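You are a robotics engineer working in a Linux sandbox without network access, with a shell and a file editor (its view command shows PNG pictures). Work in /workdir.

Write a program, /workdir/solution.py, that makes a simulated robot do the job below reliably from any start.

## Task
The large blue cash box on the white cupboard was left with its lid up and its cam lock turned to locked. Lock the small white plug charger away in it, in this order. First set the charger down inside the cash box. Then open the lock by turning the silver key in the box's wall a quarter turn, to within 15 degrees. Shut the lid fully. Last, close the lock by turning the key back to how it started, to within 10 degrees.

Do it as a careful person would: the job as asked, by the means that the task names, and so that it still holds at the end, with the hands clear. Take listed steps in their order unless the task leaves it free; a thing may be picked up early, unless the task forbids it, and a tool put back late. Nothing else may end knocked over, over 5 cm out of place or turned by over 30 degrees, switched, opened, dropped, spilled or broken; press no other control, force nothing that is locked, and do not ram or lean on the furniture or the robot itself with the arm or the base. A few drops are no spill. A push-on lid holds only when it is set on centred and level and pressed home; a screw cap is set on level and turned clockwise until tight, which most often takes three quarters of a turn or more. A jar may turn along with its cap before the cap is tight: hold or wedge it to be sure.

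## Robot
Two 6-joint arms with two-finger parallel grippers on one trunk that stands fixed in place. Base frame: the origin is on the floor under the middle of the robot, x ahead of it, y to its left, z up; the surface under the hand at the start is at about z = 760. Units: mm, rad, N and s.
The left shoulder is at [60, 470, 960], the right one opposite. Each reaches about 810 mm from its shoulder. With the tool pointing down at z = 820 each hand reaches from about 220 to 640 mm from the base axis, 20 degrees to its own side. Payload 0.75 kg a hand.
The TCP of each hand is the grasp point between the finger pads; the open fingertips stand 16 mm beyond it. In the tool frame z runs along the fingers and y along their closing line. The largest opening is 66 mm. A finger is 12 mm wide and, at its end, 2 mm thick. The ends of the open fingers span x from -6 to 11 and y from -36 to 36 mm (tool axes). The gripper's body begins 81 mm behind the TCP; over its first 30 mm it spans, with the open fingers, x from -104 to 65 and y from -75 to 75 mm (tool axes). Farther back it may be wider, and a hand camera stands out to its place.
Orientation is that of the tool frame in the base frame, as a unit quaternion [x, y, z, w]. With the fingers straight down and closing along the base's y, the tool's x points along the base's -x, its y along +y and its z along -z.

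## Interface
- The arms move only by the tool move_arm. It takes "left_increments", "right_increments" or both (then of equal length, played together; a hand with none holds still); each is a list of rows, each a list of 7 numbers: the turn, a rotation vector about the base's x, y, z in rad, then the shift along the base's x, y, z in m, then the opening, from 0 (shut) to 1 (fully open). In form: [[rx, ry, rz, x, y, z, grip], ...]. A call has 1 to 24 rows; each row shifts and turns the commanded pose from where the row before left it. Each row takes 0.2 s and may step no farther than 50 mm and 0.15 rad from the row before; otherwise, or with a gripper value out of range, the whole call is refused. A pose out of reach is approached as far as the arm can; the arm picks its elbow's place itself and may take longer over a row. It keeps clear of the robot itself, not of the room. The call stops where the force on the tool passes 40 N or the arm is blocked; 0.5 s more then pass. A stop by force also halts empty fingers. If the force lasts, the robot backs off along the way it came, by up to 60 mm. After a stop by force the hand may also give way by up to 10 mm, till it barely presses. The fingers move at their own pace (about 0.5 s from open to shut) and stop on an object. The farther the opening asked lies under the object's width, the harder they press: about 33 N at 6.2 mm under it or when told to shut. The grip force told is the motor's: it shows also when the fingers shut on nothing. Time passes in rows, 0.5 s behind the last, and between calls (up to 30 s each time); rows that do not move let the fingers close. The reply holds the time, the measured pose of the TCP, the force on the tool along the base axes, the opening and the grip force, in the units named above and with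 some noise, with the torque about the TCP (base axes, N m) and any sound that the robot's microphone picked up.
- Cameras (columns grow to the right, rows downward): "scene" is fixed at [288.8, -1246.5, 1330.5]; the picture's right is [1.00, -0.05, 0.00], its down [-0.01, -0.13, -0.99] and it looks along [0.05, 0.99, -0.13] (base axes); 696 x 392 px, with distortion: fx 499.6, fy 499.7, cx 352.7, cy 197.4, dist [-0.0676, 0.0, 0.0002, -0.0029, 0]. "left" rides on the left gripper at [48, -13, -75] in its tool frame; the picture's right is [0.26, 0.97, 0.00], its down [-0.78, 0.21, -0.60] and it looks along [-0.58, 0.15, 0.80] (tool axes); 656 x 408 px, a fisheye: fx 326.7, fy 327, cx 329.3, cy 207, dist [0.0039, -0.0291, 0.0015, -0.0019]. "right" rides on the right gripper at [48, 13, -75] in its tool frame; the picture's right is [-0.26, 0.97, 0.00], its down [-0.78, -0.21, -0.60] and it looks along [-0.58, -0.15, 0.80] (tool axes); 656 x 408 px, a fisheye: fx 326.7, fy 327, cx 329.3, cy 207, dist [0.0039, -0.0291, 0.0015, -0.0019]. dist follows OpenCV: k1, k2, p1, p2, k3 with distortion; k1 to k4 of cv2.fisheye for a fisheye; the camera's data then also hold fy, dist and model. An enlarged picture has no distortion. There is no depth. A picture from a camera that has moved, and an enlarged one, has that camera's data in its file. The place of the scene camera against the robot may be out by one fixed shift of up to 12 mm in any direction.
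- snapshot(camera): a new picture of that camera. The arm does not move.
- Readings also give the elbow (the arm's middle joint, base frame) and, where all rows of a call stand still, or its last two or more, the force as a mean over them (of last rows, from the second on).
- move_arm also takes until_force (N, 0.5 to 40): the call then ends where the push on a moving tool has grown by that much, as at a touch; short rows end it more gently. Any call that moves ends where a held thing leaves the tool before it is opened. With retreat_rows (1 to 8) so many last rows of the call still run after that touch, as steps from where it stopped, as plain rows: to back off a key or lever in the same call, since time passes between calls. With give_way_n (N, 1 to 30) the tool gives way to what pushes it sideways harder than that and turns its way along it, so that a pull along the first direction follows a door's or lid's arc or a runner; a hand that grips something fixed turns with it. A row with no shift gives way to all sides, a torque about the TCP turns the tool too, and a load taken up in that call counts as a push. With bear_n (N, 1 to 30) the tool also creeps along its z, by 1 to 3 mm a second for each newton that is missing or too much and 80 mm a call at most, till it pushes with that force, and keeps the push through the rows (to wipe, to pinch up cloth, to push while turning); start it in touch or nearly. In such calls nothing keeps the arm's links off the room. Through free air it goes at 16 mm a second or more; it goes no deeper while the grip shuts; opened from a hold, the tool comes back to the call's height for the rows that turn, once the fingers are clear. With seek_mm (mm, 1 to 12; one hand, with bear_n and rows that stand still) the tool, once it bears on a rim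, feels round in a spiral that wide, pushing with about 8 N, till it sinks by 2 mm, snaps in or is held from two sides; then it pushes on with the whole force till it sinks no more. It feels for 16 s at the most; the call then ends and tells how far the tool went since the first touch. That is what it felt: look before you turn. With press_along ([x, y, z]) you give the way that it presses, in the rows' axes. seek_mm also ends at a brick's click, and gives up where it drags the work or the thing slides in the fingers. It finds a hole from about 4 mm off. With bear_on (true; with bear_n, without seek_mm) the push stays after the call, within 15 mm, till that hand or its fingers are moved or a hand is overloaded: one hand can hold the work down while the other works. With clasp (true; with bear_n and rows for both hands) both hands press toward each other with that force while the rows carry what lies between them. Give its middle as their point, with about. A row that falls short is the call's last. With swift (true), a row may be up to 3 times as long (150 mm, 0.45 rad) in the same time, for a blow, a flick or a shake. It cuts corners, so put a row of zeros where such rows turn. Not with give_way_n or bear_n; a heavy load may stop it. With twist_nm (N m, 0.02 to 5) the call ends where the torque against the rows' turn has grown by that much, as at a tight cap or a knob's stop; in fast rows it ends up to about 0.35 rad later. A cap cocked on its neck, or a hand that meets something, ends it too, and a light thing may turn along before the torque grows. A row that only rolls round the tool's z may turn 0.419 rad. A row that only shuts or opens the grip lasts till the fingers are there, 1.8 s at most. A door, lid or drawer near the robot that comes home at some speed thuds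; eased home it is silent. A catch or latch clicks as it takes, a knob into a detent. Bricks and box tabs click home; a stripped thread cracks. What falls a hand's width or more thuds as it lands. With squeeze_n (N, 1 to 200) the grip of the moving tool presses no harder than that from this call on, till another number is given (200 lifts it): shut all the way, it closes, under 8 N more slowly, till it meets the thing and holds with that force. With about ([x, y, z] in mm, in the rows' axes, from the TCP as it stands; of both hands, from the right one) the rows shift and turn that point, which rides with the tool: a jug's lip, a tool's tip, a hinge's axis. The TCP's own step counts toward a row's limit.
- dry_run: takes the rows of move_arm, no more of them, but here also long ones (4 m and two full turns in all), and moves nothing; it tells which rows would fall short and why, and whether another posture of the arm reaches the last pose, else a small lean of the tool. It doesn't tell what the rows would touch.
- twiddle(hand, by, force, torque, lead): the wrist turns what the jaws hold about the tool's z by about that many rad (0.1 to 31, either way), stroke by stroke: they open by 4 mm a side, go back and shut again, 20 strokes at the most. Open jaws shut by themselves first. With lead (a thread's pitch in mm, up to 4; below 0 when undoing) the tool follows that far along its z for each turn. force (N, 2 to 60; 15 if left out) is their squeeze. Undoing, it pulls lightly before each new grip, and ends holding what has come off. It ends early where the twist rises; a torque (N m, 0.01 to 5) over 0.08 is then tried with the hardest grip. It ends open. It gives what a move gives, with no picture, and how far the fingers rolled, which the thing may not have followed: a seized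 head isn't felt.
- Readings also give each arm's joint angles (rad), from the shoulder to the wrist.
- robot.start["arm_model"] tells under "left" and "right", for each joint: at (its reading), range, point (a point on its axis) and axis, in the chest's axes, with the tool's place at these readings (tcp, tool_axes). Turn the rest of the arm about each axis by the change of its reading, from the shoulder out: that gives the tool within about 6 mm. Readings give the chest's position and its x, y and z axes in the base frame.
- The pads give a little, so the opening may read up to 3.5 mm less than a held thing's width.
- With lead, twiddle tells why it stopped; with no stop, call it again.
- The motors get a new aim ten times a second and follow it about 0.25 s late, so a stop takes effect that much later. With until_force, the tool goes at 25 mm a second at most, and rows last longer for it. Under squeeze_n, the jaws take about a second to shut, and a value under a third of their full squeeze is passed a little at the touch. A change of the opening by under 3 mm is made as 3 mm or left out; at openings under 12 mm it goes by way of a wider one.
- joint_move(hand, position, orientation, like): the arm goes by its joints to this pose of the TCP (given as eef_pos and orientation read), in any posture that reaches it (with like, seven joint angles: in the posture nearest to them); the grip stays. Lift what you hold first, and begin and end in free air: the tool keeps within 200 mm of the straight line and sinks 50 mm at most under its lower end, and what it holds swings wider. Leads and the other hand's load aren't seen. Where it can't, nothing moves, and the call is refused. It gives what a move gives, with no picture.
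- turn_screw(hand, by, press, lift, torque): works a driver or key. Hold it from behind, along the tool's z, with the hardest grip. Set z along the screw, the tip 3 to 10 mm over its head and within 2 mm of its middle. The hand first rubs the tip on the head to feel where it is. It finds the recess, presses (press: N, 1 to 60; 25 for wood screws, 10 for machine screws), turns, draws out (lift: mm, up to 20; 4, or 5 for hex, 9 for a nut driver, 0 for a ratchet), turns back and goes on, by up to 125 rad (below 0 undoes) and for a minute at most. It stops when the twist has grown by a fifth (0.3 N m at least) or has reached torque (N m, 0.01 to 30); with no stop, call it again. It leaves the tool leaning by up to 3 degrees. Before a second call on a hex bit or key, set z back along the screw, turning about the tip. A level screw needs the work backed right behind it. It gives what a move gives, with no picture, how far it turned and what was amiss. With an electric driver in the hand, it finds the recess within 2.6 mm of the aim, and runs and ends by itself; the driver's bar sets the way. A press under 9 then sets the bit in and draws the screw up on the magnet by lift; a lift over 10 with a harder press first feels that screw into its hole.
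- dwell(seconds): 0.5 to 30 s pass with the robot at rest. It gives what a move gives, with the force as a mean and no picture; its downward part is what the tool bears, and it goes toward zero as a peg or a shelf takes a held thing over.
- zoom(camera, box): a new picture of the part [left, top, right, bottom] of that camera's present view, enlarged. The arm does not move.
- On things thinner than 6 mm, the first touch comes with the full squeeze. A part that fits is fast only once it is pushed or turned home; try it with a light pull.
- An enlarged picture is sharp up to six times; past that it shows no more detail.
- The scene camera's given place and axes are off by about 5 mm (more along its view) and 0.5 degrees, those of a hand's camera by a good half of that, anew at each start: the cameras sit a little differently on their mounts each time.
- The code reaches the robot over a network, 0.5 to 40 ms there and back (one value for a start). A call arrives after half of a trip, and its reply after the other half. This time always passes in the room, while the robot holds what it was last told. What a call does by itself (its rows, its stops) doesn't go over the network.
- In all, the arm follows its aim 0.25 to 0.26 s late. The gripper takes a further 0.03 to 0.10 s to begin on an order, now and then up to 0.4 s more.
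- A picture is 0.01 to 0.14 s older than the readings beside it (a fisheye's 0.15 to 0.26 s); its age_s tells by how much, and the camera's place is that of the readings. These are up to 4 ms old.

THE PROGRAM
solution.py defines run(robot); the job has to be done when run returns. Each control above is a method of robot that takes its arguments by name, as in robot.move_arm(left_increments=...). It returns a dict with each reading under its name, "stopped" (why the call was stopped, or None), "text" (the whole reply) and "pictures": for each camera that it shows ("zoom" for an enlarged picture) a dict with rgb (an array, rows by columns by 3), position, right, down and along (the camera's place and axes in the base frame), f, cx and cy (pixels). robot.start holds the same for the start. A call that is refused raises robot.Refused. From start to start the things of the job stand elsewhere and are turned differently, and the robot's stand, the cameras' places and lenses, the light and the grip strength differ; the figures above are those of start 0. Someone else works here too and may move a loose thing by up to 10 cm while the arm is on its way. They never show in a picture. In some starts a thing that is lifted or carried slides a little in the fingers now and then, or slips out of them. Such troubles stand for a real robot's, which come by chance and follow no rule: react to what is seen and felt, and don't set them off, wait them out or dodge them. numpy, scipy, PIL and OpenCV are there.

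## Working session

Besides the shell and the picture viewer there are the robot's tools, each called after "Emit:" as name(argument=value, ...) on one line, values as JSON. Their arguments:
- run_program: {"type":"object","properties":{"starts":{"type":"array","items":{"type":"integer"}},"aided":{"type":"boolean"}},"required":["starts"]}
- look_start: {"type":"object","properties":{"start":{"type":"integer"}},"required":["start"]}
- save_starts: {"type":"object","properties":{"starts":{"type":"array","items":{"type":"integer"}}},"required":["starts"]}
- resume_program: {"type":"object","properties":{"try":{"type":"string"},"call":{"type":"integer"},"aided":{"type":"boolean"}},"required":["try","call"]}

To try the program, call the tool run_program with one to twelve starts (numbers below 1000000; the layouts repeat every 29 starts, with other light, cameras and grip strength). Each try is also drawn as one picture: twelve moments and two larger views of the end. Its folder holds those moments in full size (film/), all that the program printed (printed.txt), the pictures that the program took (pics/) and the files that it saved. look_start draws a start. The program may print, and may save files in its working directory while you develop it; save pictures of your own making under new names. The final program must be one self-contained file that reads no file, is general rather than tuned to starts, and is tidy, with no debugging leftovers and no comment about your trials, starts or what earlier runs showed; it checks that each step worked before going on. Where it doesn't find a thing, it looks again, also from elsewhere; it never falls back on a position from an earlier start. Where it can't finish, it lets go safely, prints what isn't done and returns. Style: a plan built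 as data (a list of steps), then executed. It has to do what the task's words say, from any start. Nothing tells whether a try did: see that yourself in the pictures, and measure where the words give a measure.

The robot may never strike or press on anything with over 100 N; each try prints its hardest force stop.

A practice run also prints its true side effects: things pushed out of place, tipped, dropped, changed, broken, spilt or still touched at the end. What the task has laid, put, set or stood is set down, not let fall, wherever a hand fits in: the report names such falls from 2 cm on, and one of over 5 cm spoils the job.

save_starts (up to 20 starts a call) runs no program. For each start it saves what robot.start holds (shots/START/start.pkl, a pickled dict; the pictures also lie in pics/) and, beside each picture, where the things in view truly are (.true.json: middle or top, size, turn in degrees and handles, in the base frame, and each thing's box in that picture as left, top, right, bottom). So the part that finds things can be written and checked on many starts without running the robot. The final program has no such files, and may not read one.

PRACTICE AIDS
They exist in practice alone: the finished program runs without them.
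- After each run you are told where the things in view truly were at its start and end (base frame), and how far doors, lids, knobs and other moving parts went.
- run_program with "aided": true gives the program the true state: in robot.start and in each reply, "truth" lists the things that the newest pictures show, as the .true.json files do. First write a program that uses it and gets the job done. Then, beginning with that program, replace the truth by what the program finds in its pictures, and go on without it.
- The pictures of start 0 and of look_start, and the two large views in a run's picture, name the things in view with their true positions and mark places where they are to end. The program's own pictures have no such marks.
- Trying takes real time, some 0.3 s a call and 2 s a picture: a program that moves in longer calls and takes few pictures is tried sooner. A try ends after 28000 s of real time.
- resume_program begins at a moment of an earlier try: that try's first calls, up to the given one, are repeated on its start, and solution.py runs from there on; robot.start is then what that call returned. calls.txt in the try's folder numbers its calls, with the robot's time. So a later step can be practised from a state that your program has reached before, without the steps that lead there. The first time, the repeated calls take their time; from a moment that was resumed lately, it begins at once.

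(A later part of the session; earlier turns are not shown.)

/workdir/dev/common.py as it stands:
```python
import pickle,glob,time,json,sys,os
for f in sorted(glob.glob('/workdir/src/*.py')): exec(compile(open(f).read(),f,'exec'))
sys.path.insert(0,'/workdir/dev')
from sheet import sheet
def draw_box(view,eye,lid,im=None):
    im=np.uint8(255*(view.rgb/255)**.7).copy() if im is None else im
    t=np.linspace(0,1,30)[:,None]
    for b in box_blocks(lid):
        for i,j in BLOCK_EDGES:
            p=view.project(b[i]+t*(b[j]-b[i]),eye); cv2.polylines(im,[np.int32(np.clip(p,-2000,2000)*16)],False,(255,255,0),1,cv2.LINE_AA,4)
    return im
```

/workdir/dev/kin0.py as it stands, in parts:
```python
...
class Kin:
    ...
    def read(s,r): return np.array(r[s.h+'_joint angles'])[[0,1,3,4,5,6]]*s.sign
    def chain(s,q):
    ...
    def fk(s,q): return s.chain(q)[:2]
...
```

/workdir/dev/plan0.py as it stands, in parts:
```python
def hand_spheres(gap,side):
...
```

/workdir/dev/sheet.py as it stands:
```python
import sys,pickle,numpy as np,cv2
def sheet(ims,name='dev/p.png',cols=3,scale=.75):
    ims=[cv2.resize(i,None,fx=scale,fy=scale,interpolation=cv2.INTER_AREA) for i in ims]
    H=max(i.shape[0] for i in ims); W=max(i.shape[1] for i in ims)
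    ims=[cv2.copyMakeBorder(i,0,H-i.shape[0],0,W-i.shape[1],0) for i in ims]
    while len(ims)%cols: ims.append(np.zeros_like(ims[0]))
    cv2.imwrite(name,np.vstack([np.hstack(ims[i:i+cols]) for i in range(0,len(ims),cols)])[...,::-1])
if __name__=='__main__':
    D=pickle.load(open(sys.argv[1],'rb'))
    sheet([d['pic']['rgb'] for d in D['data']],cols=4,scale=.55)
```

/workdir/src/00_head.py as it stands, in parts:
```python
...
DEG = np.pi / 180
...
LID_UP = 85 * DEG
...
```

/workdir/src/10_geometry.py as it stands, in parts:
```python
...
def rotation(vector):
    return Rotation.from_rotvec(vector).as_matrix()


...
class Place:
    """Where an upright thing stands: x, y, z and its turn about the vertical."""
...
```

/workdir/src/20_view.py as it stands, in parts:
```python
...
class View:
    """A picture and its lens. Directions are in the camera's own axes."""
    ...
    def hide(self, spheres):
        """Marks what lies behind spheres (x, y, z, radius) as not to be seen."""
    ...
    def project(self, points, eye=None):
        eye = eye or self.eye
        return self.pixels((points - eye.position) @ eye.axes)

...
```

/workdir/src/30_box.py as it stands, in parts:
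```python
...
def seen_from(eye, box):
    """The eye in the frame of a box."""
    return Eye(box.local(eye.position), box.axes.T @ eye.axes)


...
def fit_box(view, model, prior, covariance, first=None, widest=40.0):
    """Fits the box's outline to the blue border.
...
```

```bash
cd /workdir; sed -i 's/^LID_PLATE = .*/LID_PLATE = ([-186, -126.4, -1], [-1.3, 126.4, 6.6])  # of the shut lid, from the hinge/' src/00_head.py
cat > dev/t_meas.py <<'E'
exec(open('/workdir/dev/common.py').read())
exec(open('/workdir/dev/kin0.py').read()); exec(open('/workdir/dev/plan0.py').read())
M=[]
for f in sorted(glob.glob('runs/010_start*/data.pkl')):
    D=pickle.load(open(f,'rb')); box=Place([*D['o'],np.arctan2(D['R'][1,0],D['R'][0,0])])
    for d in D['data']:
        v=View(d['pic']); R=Rotation.from_quat(d['o']).as_matrix()
        S,nf=hand_spheres(d['gap'],1); S=S[:nf].copy(); S[:,:3]=(S[:,:3]@R.T+d['p']-v.eye.position)@v.eye.axes; S[:,3]=S[:,3]*1.25+3; v.hide(S)
        def model(x,v=v,box=box):
            return seen_from(Eye(v.eye.position+x[:3],rotation(x[3:6])@v.eye.axes),box),LID_UP
        C0=np.diag(np.r_[20,20,20,.08,.08,.08]**2)
        r=fit_box(v,model,np.zeros(6),C0)
        if r.agreement>.9 and r.support>60:
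            M.append(dict(f=f,hand=d['hand'],tag=d['tag'],q=d['q'],aim=d['aim'],x=r.values,C=r.covariance,C0=C0,eye=v.eye,p=np.array(d['p']),R=R,box=box.values))
            print(f[14:17],d['hand'][0],d['tag'],r.values[:3].round(1),(r.values[3:]/DEG).round(1),np.sqrt(np.diag(r.covariance))[:3].round(1),d['q'].round(1))
pickle.dump([{**m,'eye':tuple(m['eye'])} for m in M],open('dev/meas.pkl','wb'))
E
python3 dev/t_meas.py
```

```text
0/d l box [-4.1 -2.2  1.2] [-0.5  2.3  1.2] [0.9 0.9 0.9] [-1.   0.6  0.9  0.7  1.8 -1.2]
0/d l box [-4.6  8.3  2.9] [-1.5  0.7 -0.1] [0.7 0.5 0.5] [-0.2  0.2  1.2 -0.4  1.6  0.8]
0/d l box [-6.   6.2  0.4] [-0.4  1.4  1. ] [0.8 1.2 1.9] [-0.9  0.1  1.6  0.6  1.3  0.1]
0/d l box [ 3.5 12.8  3.1] [-1.9  1.9 -0.5] [1.3 1.5 0.6] [-0.5  0.4  1.   0.   1.7  1.1]
0/d l ch [-7.8  3.4 17.9] [-1.5 -5.  -0.4] [11.8  2.4 15.3] [-0.8  0.7  0.7  0.1  1.6  2.3]
0/d l ch [-2.7 -2.4  2.6] [-0.5  1.8  0.6] [1.1 0.5 1.3] [-0.9  0.5  1.1  0.3  1.3 -1.8]
0/d l key [-4.8  9.9 -3.4] [-0.4  0.8  1.7] [0.5 0.6 0.6] [-1.  -0.3  2.4  1.3  0.6 -1. ]
0/d l key [-5.8  4.2  1.4] [0.3 1.1 2.5] [0.4 1.9 0.6] [-1.3  0.1  2.   1.1  1.3 -0.5]
0/d l key [-0.  -1.6 -1.6] [-0.   0.9  2.5] [1.  2.5 1.3] [-1.2  0.   2.3  1.4  1.1  2.9]
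0/d l key [ -2.4   8.8 -11.6] [ 0.2 -1.2  1.5] [0.3 1.6 0.7] [-1.4  0.1  2.4  1.5  1.3 -2.9]
0/d l key [ 2.3 -2.1 -0.5] [-0.1  1.5  1.7] [1.1 2.2 2.1] [-1.2  0.1  1.9  0.9  1.4  2.7]
0/d l key [2.1 9.1 1. ] [-0.6  0.9  1.3] [0.7 2.2 1.6] [-0.9 -0.2  2.3  0.9  0.6  1.1]
0/d r key [-19.   -6.    0.7] [-3.  -4.6  3.3] [0.5 3.  0.8] [ 1.4  1.2  0.3 -1.   1.   2.2]
0/d r key [-15.1   0.3  -1.3] [-2.8 -4.8  4.7] [0.6 0.7 0.4] [ 1.3  0.7  1.2 -1.3  0.5  1.9]
0/d r key [-13.6  -1.5  -0.2] [-2.7 -5.1  3.9] [0.7 1.8 0.6] [ 1.3  1.   0.6 -0.9  0.8  1.5]
0/d r ch [-11.   26.1 -12.4] [-4.3 -2.6  3.7] [1.6 3.6 2.5] [ 1.   0.7  0.9 -0.3  1.1 -2.8]
0/d r ch [-5.2 10.  -1.8] [-3.  -3.2  4.5] [5.3 9.3 5. ] [0.7 0.4 1.4 0.6 0.8 2.4]
0/d r ch [-0.9 -3.7 -4. ] [-3.6 -3.9  3.5] [0.7 0.3 0.8] [0.7 0.6 1.1 0.5 1.  0. ]
13/ l box [ 9.4 18.9  9.5] [-7.   2.9  6.1] [2.2 0.8 0.5] [-0.   0.1  1.6 -0.6  1.2 -1.7]
13/ l box [-3.9  8.8 -5.2] [-7.1  2.7  4.9] [0.5 0.5 0.4] [-0.5  0.3  1.1  0.   1.5  1.4]
13/ l box [ 6.5 17.5  1.6] [-5.6  3.1  3.8] [1.8 1.3 1. ] [-0.3  0.7  0.5 -0.2  1.9 -2.9]
13/ l box [-6.4 11.6 -7.1] [-7.5  2.9  5.9] [0.7 0.8 0.6] [-0.5  0.   1.5  0.1  1.2  2.1]
13/ l key [ 8.4 12.6 18. ] [-4.9  2.5  6.6] [1.4 0.7 1.6] [ 0.2  0.4  1.6 -1.   1.5  0.1]
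13/ l key [-2.2 12.3  4.3] [-5.4  2.6  6.3] [0.9 0.4 0.7] [ 0.1  0.5  1.3 -0.8  1.6  2.7]
13/ l key [20.3 25.5 12.5] [-7.   3.6  5.8] [2.8 1.8 1. ] [ 0.3  0.2  2.  -1.3  1.2  0.1]
13/ l key [11.7 11.5 16.6] [-4.3  3.1  6.5] [1.8 0.5 0.9] [ 0.1  0.5  1.4 -0.9  1.5 -0.2]
13/ l key [ 4.5 22.4  5.2] [-5.4  2.5  6.8] [1.6 0.5 1. ] [ 0.2  0.3  1.8 -1.2  1.3 -2.2]
13/ l key [ 1.  20.7  3.8] [-5.9  2.4  7. ] [2.4 0.6 0.7] [ 0.3  0.3  1.9 -1.2  1.3 -2.7]
13/ r ch [ 7.7 17.3 -3.6] [-2.7  3.6  3.7] [12.9 14.1 16. ] [ 0.6  0.6  0.9  0.1  1.4 -2.9]
13/ r ch [-1.7 -8.7  2.1] [0.2 2.  1.9] [8.3 3.3 5.2] [ 0.5  0.4  1.1  0.2  1.3 -0.5]
17/ l box [-2.9 -1.6 -4.2] [-1.4  0.5 -2.4] [0.8 2.2 0.3] [-0.8  0.3  1.1  0.3  1.5  2.1]
17/ l box [-3.  -2.8 -4.6] [-0.8  0.9 -2.5] [ 1.5 10.4  3. ] [-0.8  0.6  0.8  0.4  1.7  2.4]
17/ l box [-8.8  6.8 -4. ] [-3.4 -1.5 -1.1] [1.3 2.3 1.1] [-0.4  0.5  0.9 -0.2  1.6  2.8]
17/ l box [-1.7 -3.7 -4.5] [-1.7 -0.1 -2.4] [1.  0.9 0.7] [-0.6  0.7  0.5  0.2  1.8  1.8]
17/ l key [-27.9  36.7   8.3] [-4.2  0.5 -9.8] [0.4 0.7 0.4] [-1.1  0.6  1.4  1.   1.6 -1.8]
17/ l key [-7.  11.2 -5. ] [ 0.2  0.9 -1.5] [ 2.6  2.3 11.1] [-1.  -0.   2.2  1.2  0.7  2.8]
17/ l key [-7.2  6.1 -7.6] [-0.4  1.3 -2.2] [0.7 1.5 1.1] [-1.  -0.   2.3  1.5  0.7  1.5]
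17/ l key [-4.3 -2.6 -0.7] [-0.1  1.3 -2.2] [0.5 2.2 1.2] [-1.  -0.1  2.2  1.2  0.7 -0.2]
17/ l key [-6.3  5.2 -4.8] [-1.   2.1 -2. ] [0.9 2.2 1. ] [-1.1  0.3  1.8  1.1  1.2  1.8]
17/ l key [ -0.5   2.1 -10.9] [ 1.4  2.2 -0.5] [1.6 2.3 1.8] [-1.1  0.   2.1  1.3  0.9  2. ]
17/ r key [-6.4  0.9  3.8] [-0.7 -2.1  0.2] [0.8 1.8 1. ] [ 1.2  0.8  0.9 -0.7  0.8 -0.4]
17/ r key [-8.2  2.4  1.7] [ 0.2 -2.6 -0.3] [0.3 0.6 0.4] [ 1.3  1.   0.6 -1.   1.1  1.1]
17/ r key [-8.5  7.4  0.5] [ 0.3 -2.3  0.8] [2.8 3.2 3.3] [ 1.2  0.9  0.9 -1.   0.7 -1.4]
17/ r ch [  8.1 -12.1  12. ] [-2.  -1.5  3. ] [4.2 4.6 4.4] [ 1.   0.1  1.9 -0.8  0.7  0.8]
17/ r ch [0.2 1.4 4.3] [-2.3 -0.1  1.1] [1.3 0.6 1.3] [ 0.6 -0.2  2.1  0.2  0.5 -2.5]
2/d l box [ -7.5   1.5 -10.8] [-2.  -1.2 -0.3] [0.8 1.  1.9] [-0.8  0.2  1.6  0.7  1.2 -1.8]
2/d l box [-0.9 -3.6 -0.7] [-0.9  0.4 -0.5] [0.6 0.6 0.3] [-0.6  0.2  1.3  0.2  1.4 -2.6]
2/d l box [-1.9  6.1  3.8] [-3.  -1.1 -0.1] [1.5 1.7 0.4] [-0.6  0.4  1.   0.1  1.6  2.7]
2/d l box [-3.1  6.5  6. ] [-3.  -1.2 -0.8] [3.2 4.3 1.4] [-0.6  0.4  0.8  0.2  1.8  2.7]
2/d l ch [ 0.6  2.7 -0.2] [-1.3  0.5 -0.9] [13.3  5.4 10.2] [-1.   0.8  0.7  0.1  1.3 -2. ]
2/d l key [ 2.3 -0.3  0.7] [-0.4  1.4 -0.8] [2.5 2.1 1.9] [-1.   0.8  0.7  0.7  1.8  0.5]
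2/d l key [ 0.1  0.9 -0.9] [-0.2  1.2 -0.6] [1.9 1.8 1.6] [-1.1  0.7  1.   0.9  1.6  0.2]
2/d l key [ 1.  -2.3  1.6] [-0.7  1.8  0.2] [2.8 1.4 1.2] [-1.   0.6  1.1  0.8  1.6 -0.9]
2/d l key [-5.2  0.8 -2.7] [-1.   1.8 -1.5] [2.3 0.9 0.5] [-1.1  1.   0.8  1.2  1.9 -2.9]
2/d l key [-0.3 -1.9 -0.7] [-1.2  1.7 -1. ] [2.9 1.  0.7] [-1.1  1.   0.5  1.1  2.  -2.7]
2/d l key [ 2.9  1.  -1.2] [-0.1  1.2 -0.8] [1.5 1.3 1.4] [-1.   1.1  0.5  1.1  2.   0.4]
2/d r key [ 2.   3.6 -5.8] [-0.4  3.   0.3] [1.4 0.5 0.5] [0.7 1.  0.5 1.  1.  1.4]
2/d r key [-3.2  8.6  0.8] [-1.   2.  -0.2] [3.9 2.5 4.3] [0.7 0.7 1.2 1.1 0.6 0.5]
2/d r key [-5.   7.3 -0.7] [0.1 2.6 1.4] [0.7 0.2 0.3] [ 0.8  0.7  1.2  1.6  0.5 -2.4]
2/d r ch [0.6 0.6 0.6] [ 0.7 -0.2 -1.9] [2.6 1.1 2. ] [ 1.   0.1  2.1 -1.3  0.4 -0.8]
2/d r ch [-7.9 -0.2 -1.2] [-3.   1.1 -2.1] [ 3.6  8.1 11.8] [ 0.5  0.8  0.6  0.5  1.8 -2. ]
25/ l box [-3.8  1.   0.6] [0.  1.2 1.7] [1.8 1.5 1.5] [-0.8 -0.1  1.7  0.4  1.1 -0.1]
25/ l box [ 0.5  0.6 -7.4] [ 1.1 -0.5  2. ] [0.9 0.5 2.3] [-1.2  0.4  1.4  1.   1.7  2.8]
25/ l box [4.3 2.1 3.1] [0.3 1.4 1.4] [4.9 3.3 0.5] [-0.7  0.7  0.5  0.2  2.   1.8]
25/ l box [0.3 1.3 0.9] [0.6 0.7 1.8] [1.2 0.8 0.5] [-0.9  0.2  1.4  0.4  1.4  2. ]
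25/ l key [-0.2  1.1 -2.9] [-0.1  0.2  2. ] [0.3 0.6 0.4] [-1.2  0.9  0.9  1.2  1.9 -1.1]
25/ l key [-0.4 -0.6  0.3] [-0.3  0.6  2. ] [0.3 0.7 0.5] [-1.2  0.9  0.9  1.   1.9 -1.2]
25/ l key [-2.  -0.6  6.8] [-0.4  1.6  1.6] [2.  1.3 1.1] [-1.1  1.   0.5  0.9  2.  -0.2]
25/ l key [ 4.6 -1.9 -0.7] [-0.3  0.6  2.9] [0.9 0.7 0.4] [-1.2  0.8  1.2  1.1  1.7 -2.3]
25/ l key [-0.6  1.6 -1.2] [ 0.6 -0.6  2. ] [1.3 0.8 1.2] [-1.2  0.7  1.2  0.9  1.6  1.5]
25/ l key [0.7 1.1 1.9] [0.3 0.8 2.1] [1.4 1.2 1.7] [-1.1  0.7  0.9  0.8  1.7  0.3]
25/ l home [ 0.5 -7.8 -2.9] [-1.4  1.1  1. ] [ 6.3 11.9  5.5] [-0.  -0.3  1.6  0.   1.9  0. ]
25/ r key [-1.6  5.7  4.5] [ 0.3 -0.2  4.2] [1.8 0.8 1. ] [0.9 0.5 1.7 2.4 0.5 1.5]
25/ r key [-10.3   5.7   1.1] [ 0.8 -0.3  3.2] [0.7 0.4 0.4] [ 0.9  0.5  1.7  2.2  0.4 -2.2]
25/ r key [  0.5  -5.9 -10.4] [-3.9  0.6 -1.8] [2.5 0.6 1.4] [ 0.9  0.9  0.3  0.1  1.3 -2.6]
9/d l box [-2.7  3.   3.7] [ 0.8 -0.6 -0.9] [1.5 1.3 0.9] [ 0.   0.1  1.8 -1.1  0.9 -1.2]
9/d l box [2.6 7.5 5.1] [ 0.7  0.5 -2.4] [0.7 0.5 0.4] [-0.5  0.3  1.2  0.1  1.1  1.3]
9/d l box [0.4 6.9 1.4] [-0.4  0.1 -1.9] [0.7 4.9 2.3] [-0.6  0.3  1.1  0.3  1.4  2.4]
9/d l box [-2.   4.8  3.2] [ 0.5 -0.6 -1.5] [0.7 0.6 0.6] [-0.1  0.6  0.9 -0.6  1.5  0.3]
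9/d l key [-2.6  5.5  0.7] [ 0.5 -1.1 -0.7] [2.3 1.3 0.9] [ 0.2  0.3  1.9 -1.4  1.1 -2.9]
9/d l key [-3.8  4.2  1.7] [ 1.5 -0.5 -1.1] [0.2 0.4 0.4] [-0.2 -0.   2.3 -2.4  0.4  2.5]
9/d l key [-0.8  6.4  2. ] [-0.3 -0.8 -1.3] [2.1 1.5 1. ] [ 0.1  0.3  1.6 -1.   1.2 -1.1]
9/d l key [2.8 7.4 0.9] [-0.9 -0.5 -1.8] [2.1 1.  0.8] [ 0.1  0.5  1.5 -1.   1.3 -1.1]
9/d l key [-1.2  5.3  3.8] [ 0.9 -0.8 -1.1] [1.2 0.6 1.1] [ 0.1  0.2  2.  -1.5  0.8 -2.1]
9/d l key [3.2 5.3 2. ] [-0.1 -0.9 -1.1] [2.4 0.7 1.4] [ 0.2  0.8  1.1 -1.1  1.7 -2.2]
9/d r ch [-3.8  1.5  0.6] [-0.9 -0.1  3.3] [14.7 16.  13.6] [ 0.8  0.4  1.3 -0.3  1.3 -2.2]
```

```bash
cd /workdir; cat > dev/t_err.py <<'E'
exec(open('/workdir/dev/common.py').read())
exec(open('/workdir/dev/kin0.py').read())
from scipy.optimize import least_squares
np.set_printoptions(linewidth=200,suppress=True,precision=2)
M=pickle.load(open('dev/meas.pkl','rb'))
groups=sorted({(m['f'],m['hand']) for m in M}); files=sorted({m['f'] for m in M})
K={h:Kin(h) for h in('left','right')}
def gravity(k,q):
    P,R,a,p=k.chain(q); S,E,W=p[0],p[2],p[3]
    ms=[(.8,(S+E)/2,1),(.9,(E+W)/2,2),(.9,W+R[:,2]*80,5)]
    t=np.zeros(6)
    for m,c,n in ms:
        t[:n+1]+=(np.cross(c-p,[0,0,-9.81*m/1000])*a).sum(1)[:n+1]
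    return t
for m in M:
    I=np.linalg.inv(m['C']); I0=np.linalg.inv(m['C0']); Im=I-I0+1e-3*I0
    m['z']=np.linalg.solve(Im,I@m['x']); Cm=np.linalg.inv(Im)
    m['tau']=gravity(K[m['hand']],m['q']); 
    P,R,a,p=K[m['hand']].chain(m['q']); c=m['eye'][0]
    m['J']=np.vstack([np.cross(a,c-p).T,a.T])
    m['Cm']=Cm
    m['Jm']=np.block([[R,np.zeros((3,3))],[np.zeros((3,3)),R]])
    d=c-K[m['hand']].S
    m['Jb']=np.block([[np.eye(3),np.cross(np.eye(3),d).T],[np.zeros((3,3)),np.eye(3)]])
def run(sd=.03,smp=2,smr=.005,sb=0.001,sbr=1e-5,comp=0.02,back=0.0,jn=.002,compv=1e-6,verbose=False,drop=(),pn=.5):
    nG=len(groups); per=6+6+6+6; n=per*nG+18
    prior=np.r_[np.tile(np.r_[[sd]*6 if np.isscalar(sd) else sd,[smp]*3,[smr]*3,[sb]*3,[sbr]*3,[compv]*6],nG),[comp]*6,[back+1e-9]*6,[1e-9]*6]
    A=[];Z=[];Ws=[]
    for i,m in enumerate(M):
        g=groups.index((m['f'],m['hand'])); a=np.zeros((6,n)); a[:,per*g:per*g+per]=np.hstack([m['J'],m['Jm'],m['Jb'],m['J']*m['tau']])
        a[:,-18:-12]=m['J']*m['tau']; a[:,-12:-6]=m['J']*np.tanh(m['tau']/.1)
        C=m['Cm']+m['J']@m['J'].T*jn**2+np.diag([pn**2]*3+[1e-7]*3); L=np.linalg.inv(np.linalg.cholesky(C))
        A.append(L@a); Z.append(L@m['z']); Ws.append(np.linalg.slogdet(C)[1])
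    w=np.ones(len(M)); w[list(drop)]=0
    AA=np.vstack([a*x for a,x in zip(A,w)]); ZZ=np.concatenate([z*x for z,x in zip(Z,w)])
    H=AA.T@AA+np.diag(prior**-2.); x=np.linalg.solve(H,AA.T@ZZ)
    chi=np.array([((a@x-z)**2).sum() for a,z in zip(A,Z)])
    nll=.5*((chi*w).sum()+((x/prior)**2).sum()+np.linalg.slogdet(H)[1]+2*np.log(prior).sum()+(np.array(Ws)*w).sum())
    if verbose:
        print('chi',np.round(chi).astype(int))
        for g,k in enumerate(groups): v=x[per*g:per*g+per]; print(k[0][14:17],k[1][0],'d',v[:6]/DEG,'mount',v[6:9],v[9:12]/DEG,'base',v[12:15],v[15:18]/DEG)
        print('comp mrad/Nm',x[-18:-12]*1e3,'back mrad',x[-12:-6]*1e3)
    return nll,chi
if __name__=='__main__':
    drop=[]
    for i in range(8):
        nll,chi=run(drop=drop,back=.01,jn=.004); chi[drop]=0
        if chi.max()<25: break
        drop.append(chi.argmax())
    print(drop); run(drop=drop,back=.01,jn=.004,verbose=True)
    base=dict(sd=.03,smp=2,smr=.005,sb=.001,sbr=1e-5,comp=.02,back=.01,jn=.004,compv=1e-6,pn=.5)
    for k,vals in dict(sd=[.015,.03,.05],smp=[.5,1,2,4],smr=[.002,.005,.01,.02],sb=[.001,1,2,4],sbr=[1e-5,.005,.01],comp=[1e-6,.005,.02],back=[0,.003,.01],jn=[.0005,.001,.002,.004,.008],compv=[1e-6,.001,.003,.01],pn=[.1,.5,1,2]).items():
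        r=[run(drop=drop,**{**base,k:v})[0] for v in vals]; print(k,vals,np.round(r,1)); base[k]=vals[np.argmin(r)]
    run(drop=drop,verbose=True,**base)
E
python3 dev/t_err.py
```

```text
[np.int64(34), np.int64(15), np.int64(9), np.int64(45), np.int64(76)]
chi [   6    1    1   11   21    1    4    5    2   76    1    4   10    2    2  116   11    3    5   18    3    8    3    2   20    6    4    2   17    1    2    1   18    5 2397    9    8    3    5
    8    1    1    7   10    5   33   13   13    6    2    2    1    5    5    2    0   11   16    7    3    1    6    9    2    3    3    0   18   15    6    1    8   13    1    2    2   43    5
    1    1    5    1    6    3    2    0]
0/d l d [ 0.72 -0.12 -0.21 -1.79  0.54  0.48] mount [ 6.25 -0.39 -4.32] [-0.11  0.01 -0.01] base [ 0. -0. -0.] [-0. -0.  0.]
0/d r d [ 1.45  0.25 -0.5  -3.86 -0.22 -2.52] mount [-0.05 -1.56 -4.7 ] [ 0.04  0.24 -0.05] base [ 0. -0.  0.] [0. 0. 0.]
13/ l d [ 2.46 -0.45  0.52 -5.85 -0.21 -3.84] mount [-1.15 -1.97 -2.12] [-0.31 -0.12 -0.07] base [ 0.  0. -0.] [-0.  0.  0.]
13/ r d [-0.56  0.22 -0.77  1.37  2.89 -1.63] mount [ 2.6  -0.92 -0.83] [-0.14 -0.25 -0.02] base [0. 0. 0.] [ 0.  0. -0.]
17/ l d [ 0.14 -1.23  1.4  -1.36 -1.91  1.8 ] mount [-4.68  0.59  0.97] [-0.05 -0.19  0.06] base [-0.  0. -0.] [-0.  0.  0.]
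17/ r d [ 1.11  0.06 -0.42 -3.32  0.96  1.51] mount [ 1.7  -0.85 -1.15] [-0.01 -0.12  0.07] base [-0.  0.  0.] [-0. -0.  0.]
2/d l d [ 0.26 -0.63  0.5  -1.25 -1.05  0.54] mount [ 0.16  0.43 -0.92] [-0.26  0.27  0.01] base [-0. -0.  0.] [0. 0. 0.]
2/d r d [ 0.42  0.22 -0.79 -1.28  1.23  3.22] mount [-2.    0.78  3.1 ] [-0.24  0.14  0.07] base [0. 0. 0.] [-0. -0.  0.]
25/ l d [ 0.61  0.52 -1.01 -0.64  1.29 -0.49] mount [ 0.59  0.64 -4.13] [ 0.22  0.14 -0.03] base [ 0. -0.  0.] [ 0. -0.  0.]
25/ r d [ 0.52 -0.27  0.21 -3.29  2.26  2.07] mount [-0.17  1.33  1.46] [-0.13 -0.31  0.03] base [ 0. -0.  0.] [0. 0. 0.]
9/d l d [ 0.17  0.   -0.12  0.13  0.39  1.52] mount [ 1.   -0.76 -5.35] [0.1  0.16 0.05] base [0. 0. 0.] [-0. -0.  0.]
9/d r d [ 1.25  0.23  0.32 -0.87 -0.56 -1.41] mount [-0.08  0.08  0.09] [ 0.01  0.03 -0.04] base [-0. -0. -0.] [-0. -0.  0.]
comp mrad/Nm [ 0.    0.61  0.94  2.13  5.63 -0.  ] back mrad [ 0.   -2.33 -1.71 -0.05 -2.9  -0.  ]
sd [0.015, 0.03, 0.05] [-462.1 -498.6 -484.8]
smp [0.5, 1, 2, 4] [-414.7 -466.  -498.6 -502.2]
smr [0.002, 0.005, 0.01, 0.02] [-501.5 -502.2 -494.4 -482.2]
sb [0.001, 1, 2, 4] [-502.2 -511.5 -516.8 -515.2]
sbr [1e-05, 0.005, 0.01] [-516.8 -519.5 -516.8]
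comp [1e-06, 0.005, 0.02] [-526.2 -523.6 -519.5]
back [0, 0.003, 0.01] [-529.3 -529.  -526.2]
jn [0.0005, 0.001, 0.002, 0.004, 0.008] [-526.4 -563.2 -573.6 -529.3 -428.6]
compv [1e-06, 0.001, 0.003, 0.01] [-573.6 -573.6 -568.2 -554.4]
pn [0.1, 0.5, 1, 2] [-565.5 -573.6 -571.3 -535.2]
chi [   5    3    1   12   28    3    4    5    3   85    2    5   11    2    5  204    7    4    4   14    5   12    5    1   22   11    6    1   16    1    3    1   14    3 2673   16    9    3    6
   12    1    2   10   12    6   37   14   22   10    3    4    1    5    5    3    1   16   20    6    2    2    2    9    1    3    5    2   20   16   10    1    5    9    0    2    3   43    3
    2    2    2    3    8    1    2    0]
0/d l d [ 0.76 -0.02  0.04 -1.74  0.6   0.55] mount [ 6.55 -0.1  -5.5 ] [-0.14  0.03  0.01] base [ 0.62 -1.3  -1.85] [-0.27 -0.04  0.02]
0/d r d [ 1.42  1.15 -0.79 -4.08 -0.45 -2.51] mount [ 1.06 -1.45 -6.78] [ 0.06  0.17 -0.06] base [ 0.76 -0.39  3.45] [0.15 0.14 0.04]
13/ l d [ 1.91 -0.45  0.07 -5.59 -0.23 -4.31] mount [-0.95 -1.55 -1.74] [-0.18 -0.16 -0.11] base [-1.02  3.19 -0.94] [-0.29  0.38  0.05]
13/ r d [-0.69  0.57 -0.59  1.38  2.61 -2.07] mount [ 2.92 -0.87 -2.69] [-0.22 -0.45 -0.05] base [1.02 0.08 0.89] [ 0.03  0.02 -0.02]
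17/ l d [ 0.11 -0.26  0.44 -1.01 -1.69  1.83] mount [-4.81  1.71  0.03] [-0.02 -0.27  0.05] base [-2.77  3.41 -1.31] [-0.36  0.17  0.  ]
17/ r d [ 1.    0.29 -0.13 -3.33  0.5   1.71] mount [ 1.34 -1.05 -3.43] [ 0.06 -0.14  0.06] base [0.44 0.31 1.18] [-0.17  0.02  0.03]
2/d l d [ 0.5  -0.54  0.38 -1.22 -1.19  0.71] mount [ 0.34  0.57 -1.47] [-0.28  0.33  0.02] base [-2.19 -0.74  0.88] [0.29 0.25 0.01]
2/d r d [ 0.47  0.67 -0.63 -1.16  1.2   3.03] mount [-1.71  1.23  2.84] [-0.22  0.13  0.08] base [ 1.15 -0.71  2.61] [ 0.06 -0.03  0.01]
25/ l d [ 0.78  0.29 -0.05 -1.07  1.07 -0.55] mount [ 1.34  1.18 -4.93] [ 0.27  0.17 -0.02] base [ 1.49 -2.35 -1.34] [ 0.02 -0.44  0.02]
25/ r d [ 0.45 -0.35  0.89 -3.17  2.57  1.81] mount [0.82 2.04 4.48] [-0.02 -0.32  0.04] base [ 0.78 -0.72  2.58] [ 0.01 -0.    0.01]
9/d l d [-0.08  0.47 -0.03  0.18  0.16  1.52] mount [ 1.23 -0.93 -4.83] [-0.01  0.06  0.04] base [-0.14  2.12  1.8 ] [-0.09 -0.17 -0.  ]
9/d r d [ 1.25  0.28  0.37 -0.88 -0.53 -1.43] mount [-0.31  0.34  0.37] [ 0.01  0.03 -0.04] base [-0.05 -0.09 -0.11] [-0.02 -0.01  0.03]
comp mrad/Nm [ 0.  0.  0.  0. -0.  0.] back mrad [ 0.  0. -0.  0. -0.  0.]
```

```bash
cd /workdir; cat > dev/t_tip0.py <<'E'
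exec(open('/workdir/dev/common.py').read())
D=pickle.load(open('runs/010_start13/data.pkl','rb'))
ims=[]
for i in (13,15):
    d=D['data'][i]; im=np.uint8(255*(d['pic']['rgb']/255)**.5)
    c=cv2.resize(im[80:300,120:560],None,fx=3.5,fy=3.5,interpolation=cv2.INTER_CUBIC)
    v=View(d['pic']); R=Rotation.from_quat(d['o']).as_matrix()
    for s in(-1,1):
        for P,col in (([[x,s*(33+y),z] for x,y,z in ((-14,1,-12),(-10,.5,0),(-7,0,8),(-4,0,16),(7,0,16),(10,0,8),(12,.5,0),(16,1,-12))],(255,0,0)),([[x,s*(33+y),z] for x,y,z in ((-14,14,-12),(-10,9,0),(-7,5,8),(-4,2,16),(7,2,16),(10,5,8),(12,9,0),(16,14,-12))],(0,255,0))):
            p=(v.project(np.array(P)@R.T+d['p'])-[120,80]+.5)*3.5
            cv2.polylines(c,[np.int32(p)],False,col,1,cv2.LINE_AA)
    ims.append(c)
sheet(ims,cols=1,scale=.9)
E
python3 dev/t_tip0.py
```

```text
(no output)
```

View /workdir/dev/p.png

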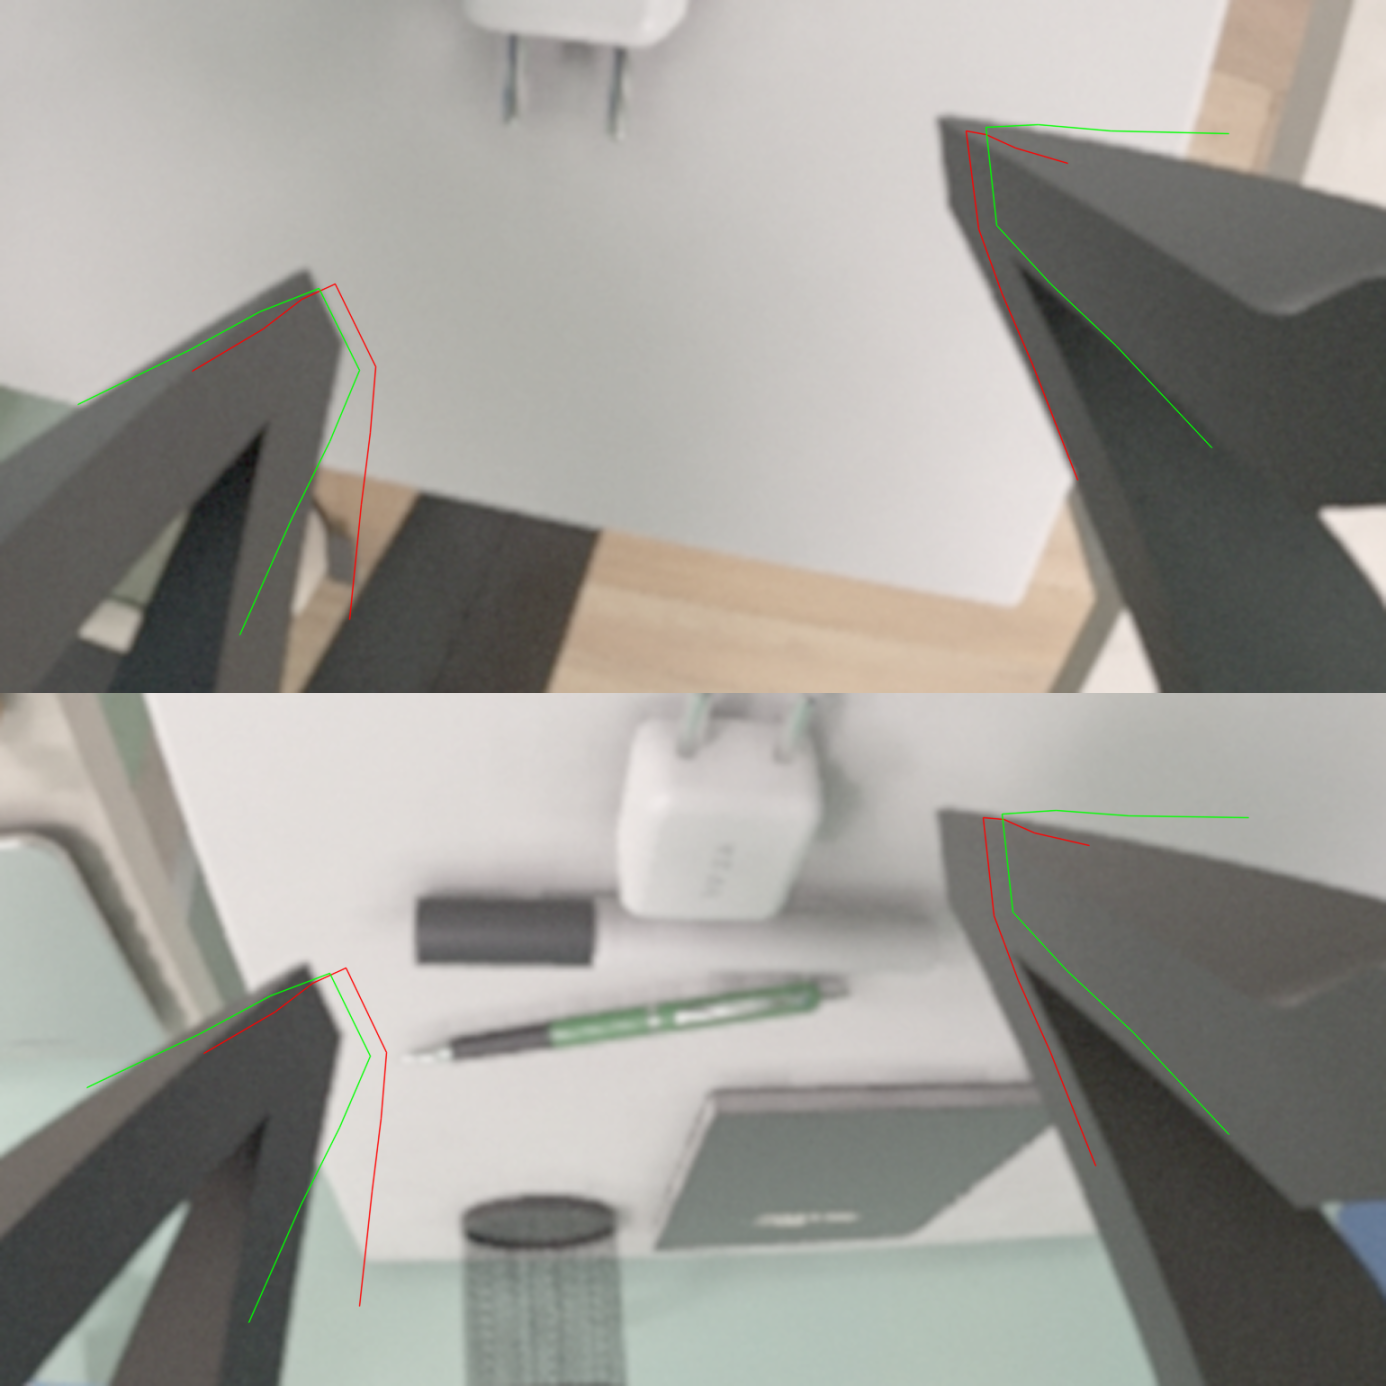

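```bash
cd /workdir; cat > dev/t_tip1.py <<'E'
exec(open('/workdir/dev/common.py').read())
exec(open('/workdir/dev/kin0.py').read())
np.set_printoptions(linewidth=200,suppress=True,precision=2)
D=pickle.load(open('runs/010_start13/data.pkl','rb'))
for d in D['data']:
    v=View(d['pic']); R=Rotation.from_quat(d['o']).as_matrix(); P,Rk=Kin(d['hand']).fk(d['q'])
    print(d['hand'],(v.eye.position-d['p'])@R,(v.eye.position-P)@Rk,(R.T@v.eye.axes)[:,2]*100,d['pic'].get('age_s'))
for h in('left','right'):
  A=[];B=[]
  for s in range(29):
    st=pickle.load(open(f'shots/{s}/start.pkl','rb')); v=View(st['pictures'][h]); R=Rotation.from_quat(st[h+'_orientation']).as_matrix()
    A.append((v.eye.position-st[h+'_eef_pos'])@R); B.append(R.T@v.eye.axes)
  np.set_printoptions(precision=4); print(np.mean(A,0),np.std(A,0)); print(np.mean(B,0),np.std(B,0).max())
print({k:v for k,v in d['pic'].items() if k!='rgb'})
E
python3 dev/t_tip1.py
```

```text
left [ 48.11 -12.21 -74.81] [ 48.11 -11.94 -75.38] [-57.72  15.46  80.19] 0.186
left [ 48.08 -13.37 -75.02] [ 48.49 -14.08 -75.14] [-57.76  15.09  80.23] 0.19
left [ 47.39 -12.28 -74.48] [ 47.39 -12.09 -74.55] [-57.68  15.31  80.24] 0.187
left [ 47.71 -13.03 -75.26] [ 47.73 -13.67 -76.  ] [-57.82  15.21  80.16] 0.191
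left [ 47.93 -12.99 -75.58] [ 48.01 -13.   -75.65] [-57.78  15.37  80.16] 0.184
left [ 48.23 -13.43 -75.54] [ 48.24 -13.63 -75.74] [-57.64  15.08  80.31] 0.195
left [ 48.75 -12.38 -74.6 ] [ 49.55 -12.63 -74.83] [-57.59  15.32  80.3 ] 0.201
left [ 47.64 -13.17 -74.95] [ 47.05 -13.01 -74.85] [-57.78  15.11  80.2 ] 0.205
left [ 48.64 -12.06 -74.91] [ 49.26 -11.87 -75.39] [-57.62  15.39  80.27] 0.208
left [ 48.9  -12.69 -74.7 ] [ 49.25 -12.24 -74.44] [-57.57  15.46  80.29] 0.214
left [ 47.71 -12.48 -75.14] [ 47.59 -12.06 -74.87] [-57.73  15.43  80.18] 0.197
left [ 47.43 -12.85 -75.37] [ 47.1  -13.18 -75.4 ] [-57.74  15.3   80.2 ] 0.21
left [ 49.01 -12.56 -74.73] [ 49.33 -12.48 -74.65] [-57.54  15.23  80.36] 0.214
right [ 48.72  13.44 -74.94] [ 48.26  13.   -74.54] [-57.76 -15.26  80.19] 0.193
right [ 47.69  11.89 -74.9 ] [ 48.08  11.88 -75.03] [-57.59 -15.25  80.32] 0.174
right [ 47.89  11.9  -74.85] [ 48.01  11.68 -74.85] [-57.53 -15.34  80.34] 0.184
right [ 48.14  11.54 -74.68] [ 48.44  12.81 -74.99] [-57.44 -15.23  80.43] 0.17
[ 48.4026 -12.7797 -74.7082] [0.6763 0.6568 0.1774]
[[ 0.2566 -0.7753 -0.5771]
 [ 0.9665  0.206   0.1529]
 [ 0.0003 -0.597   0.8023]] 0.0010302066392439842
[ 48.0306  12.6402 -74.8761] [0.7807 0.7065 0.1755]
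[[-0.2554 -0.7756 -0.5772]
 [ 0.9668 -0.205  -0.1525]
 [-0.0001 -0.597   0.8022]] 0.0010935032560242162
{'position': array([ 460.6, -251.2, 1121.7]), 'right': array([-0.6853,  0.7201,  0.1092]), 'down': array([0.4386, 0.2884, 0.8512]), 'along': array([ 0.5814,  0.6312, -0.5134]), 'f': 326.7, 'cx': 329.3, 'cy': 207.0, 'fy': 327.0, 'dist': array([ 0.0039, -0.0291,  0.0015, -0.0019]), 'model': 'fisheye', 'age_s': 0.17}
```

```bash
cd /workdir; cat > dev/t_tip1.py <<'E'
exec(open('/workdir/dev/common.py').read())
exec(open('/workdir/dev/kin0.py').read())
np.set_printoptions(linewidth=200,suppress=True,precision=3)
for s in range(10):
    st=pickle.load(open(f'shots/{s}/start.pkl','rb')); h='left'; v=View(st['pictures'][h]); k=Kin(h)
    print(v.eye.position,np.array(st[h+'_eef_pos']),k.fk(k.read(st))[0],k.read(st),v.eye.axes[:,2])
E
python3 dev/t_tip1.py
```

```text
[ 253.4  458.2 1233.4] [ 300.4  470.4 1158.5] [ 300.661  470.481 1158.802] [ 0.002 -0.337  1.583 -0.     1.901  0.003] [ 0.572  0.153 -0.806]
[ 252.2  457.5 1232.9] [ 300.3  469.7 1158. ] [ 300.453  469.897 1158.236] [-0.002 -0.337  1.585  0.002  1.901 -0.002] [ 0.571  0.155 -0.806]
[ 251.9  457.9 1232.8] [ 300.5  470.6 1157.8] [ 300.642  470.481 1157.667] [ 0.002 -0.337  1.587 -0.     1.899  0.003] [ 0.573  0.152 -0.805]
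[ 251.5  457.1 1233.4] [ 300.4  470.1 1158.2] [ 300.852  470.482 1158.234] [ 0.002 -0.337  1.585 -0.     1.899  0.003] [ 0.574  0.15  -0.805]
[ 252.1  457.8 1233.3] [ 300.3  469.6 1158. ] [ 300.848  469.518 1157.755] [-0.002 -0.335  1.585 -0.     1.901 -0.002] [ 0.57   0.154 -0.807]
[ 253.5  456.5 1233.5] [ 300.8  470.1 1158.5] [ 301.062  469.896 1158.801] [-0.002 -0.337  1.583  0.002  1.899 -0.002] [ 0.574  0.156 -0.804]
[ 253.5  457.4 1232.8] [ 300.5  470.2 1157.6] [ 300.849  470.103 1157.755] [ 0.002 -0.335  1.585 -0.002  1.901  0.003] [ 0.571  0.151 -0.807]
[ 252.7  458.5 1233.1] [ 299.9  470.3 1158. ] [ 300.242  470.48  1157.67 ] [ 0.002 -0.337  1.587 -0.     1.901  0.003] [ 0.571  0.151 -0.807]
[ 253.2  456.5 1233.5] [ 300.1  469.8 1158.4] [ 300.055  469.52  1158.717] [-0.002 -0.339  1.585 -0.     1.901 -0.002] [ 0.572  0.153 -0.806]
[ 252.1  457.  1233. ] [ 300.6  470.1 1158.4] [ 300.853  470.    1158.234] [-0.    -0.337  1.585 -0.     1.899 -0.002] [ 0.573  0.155 -0.805]
```

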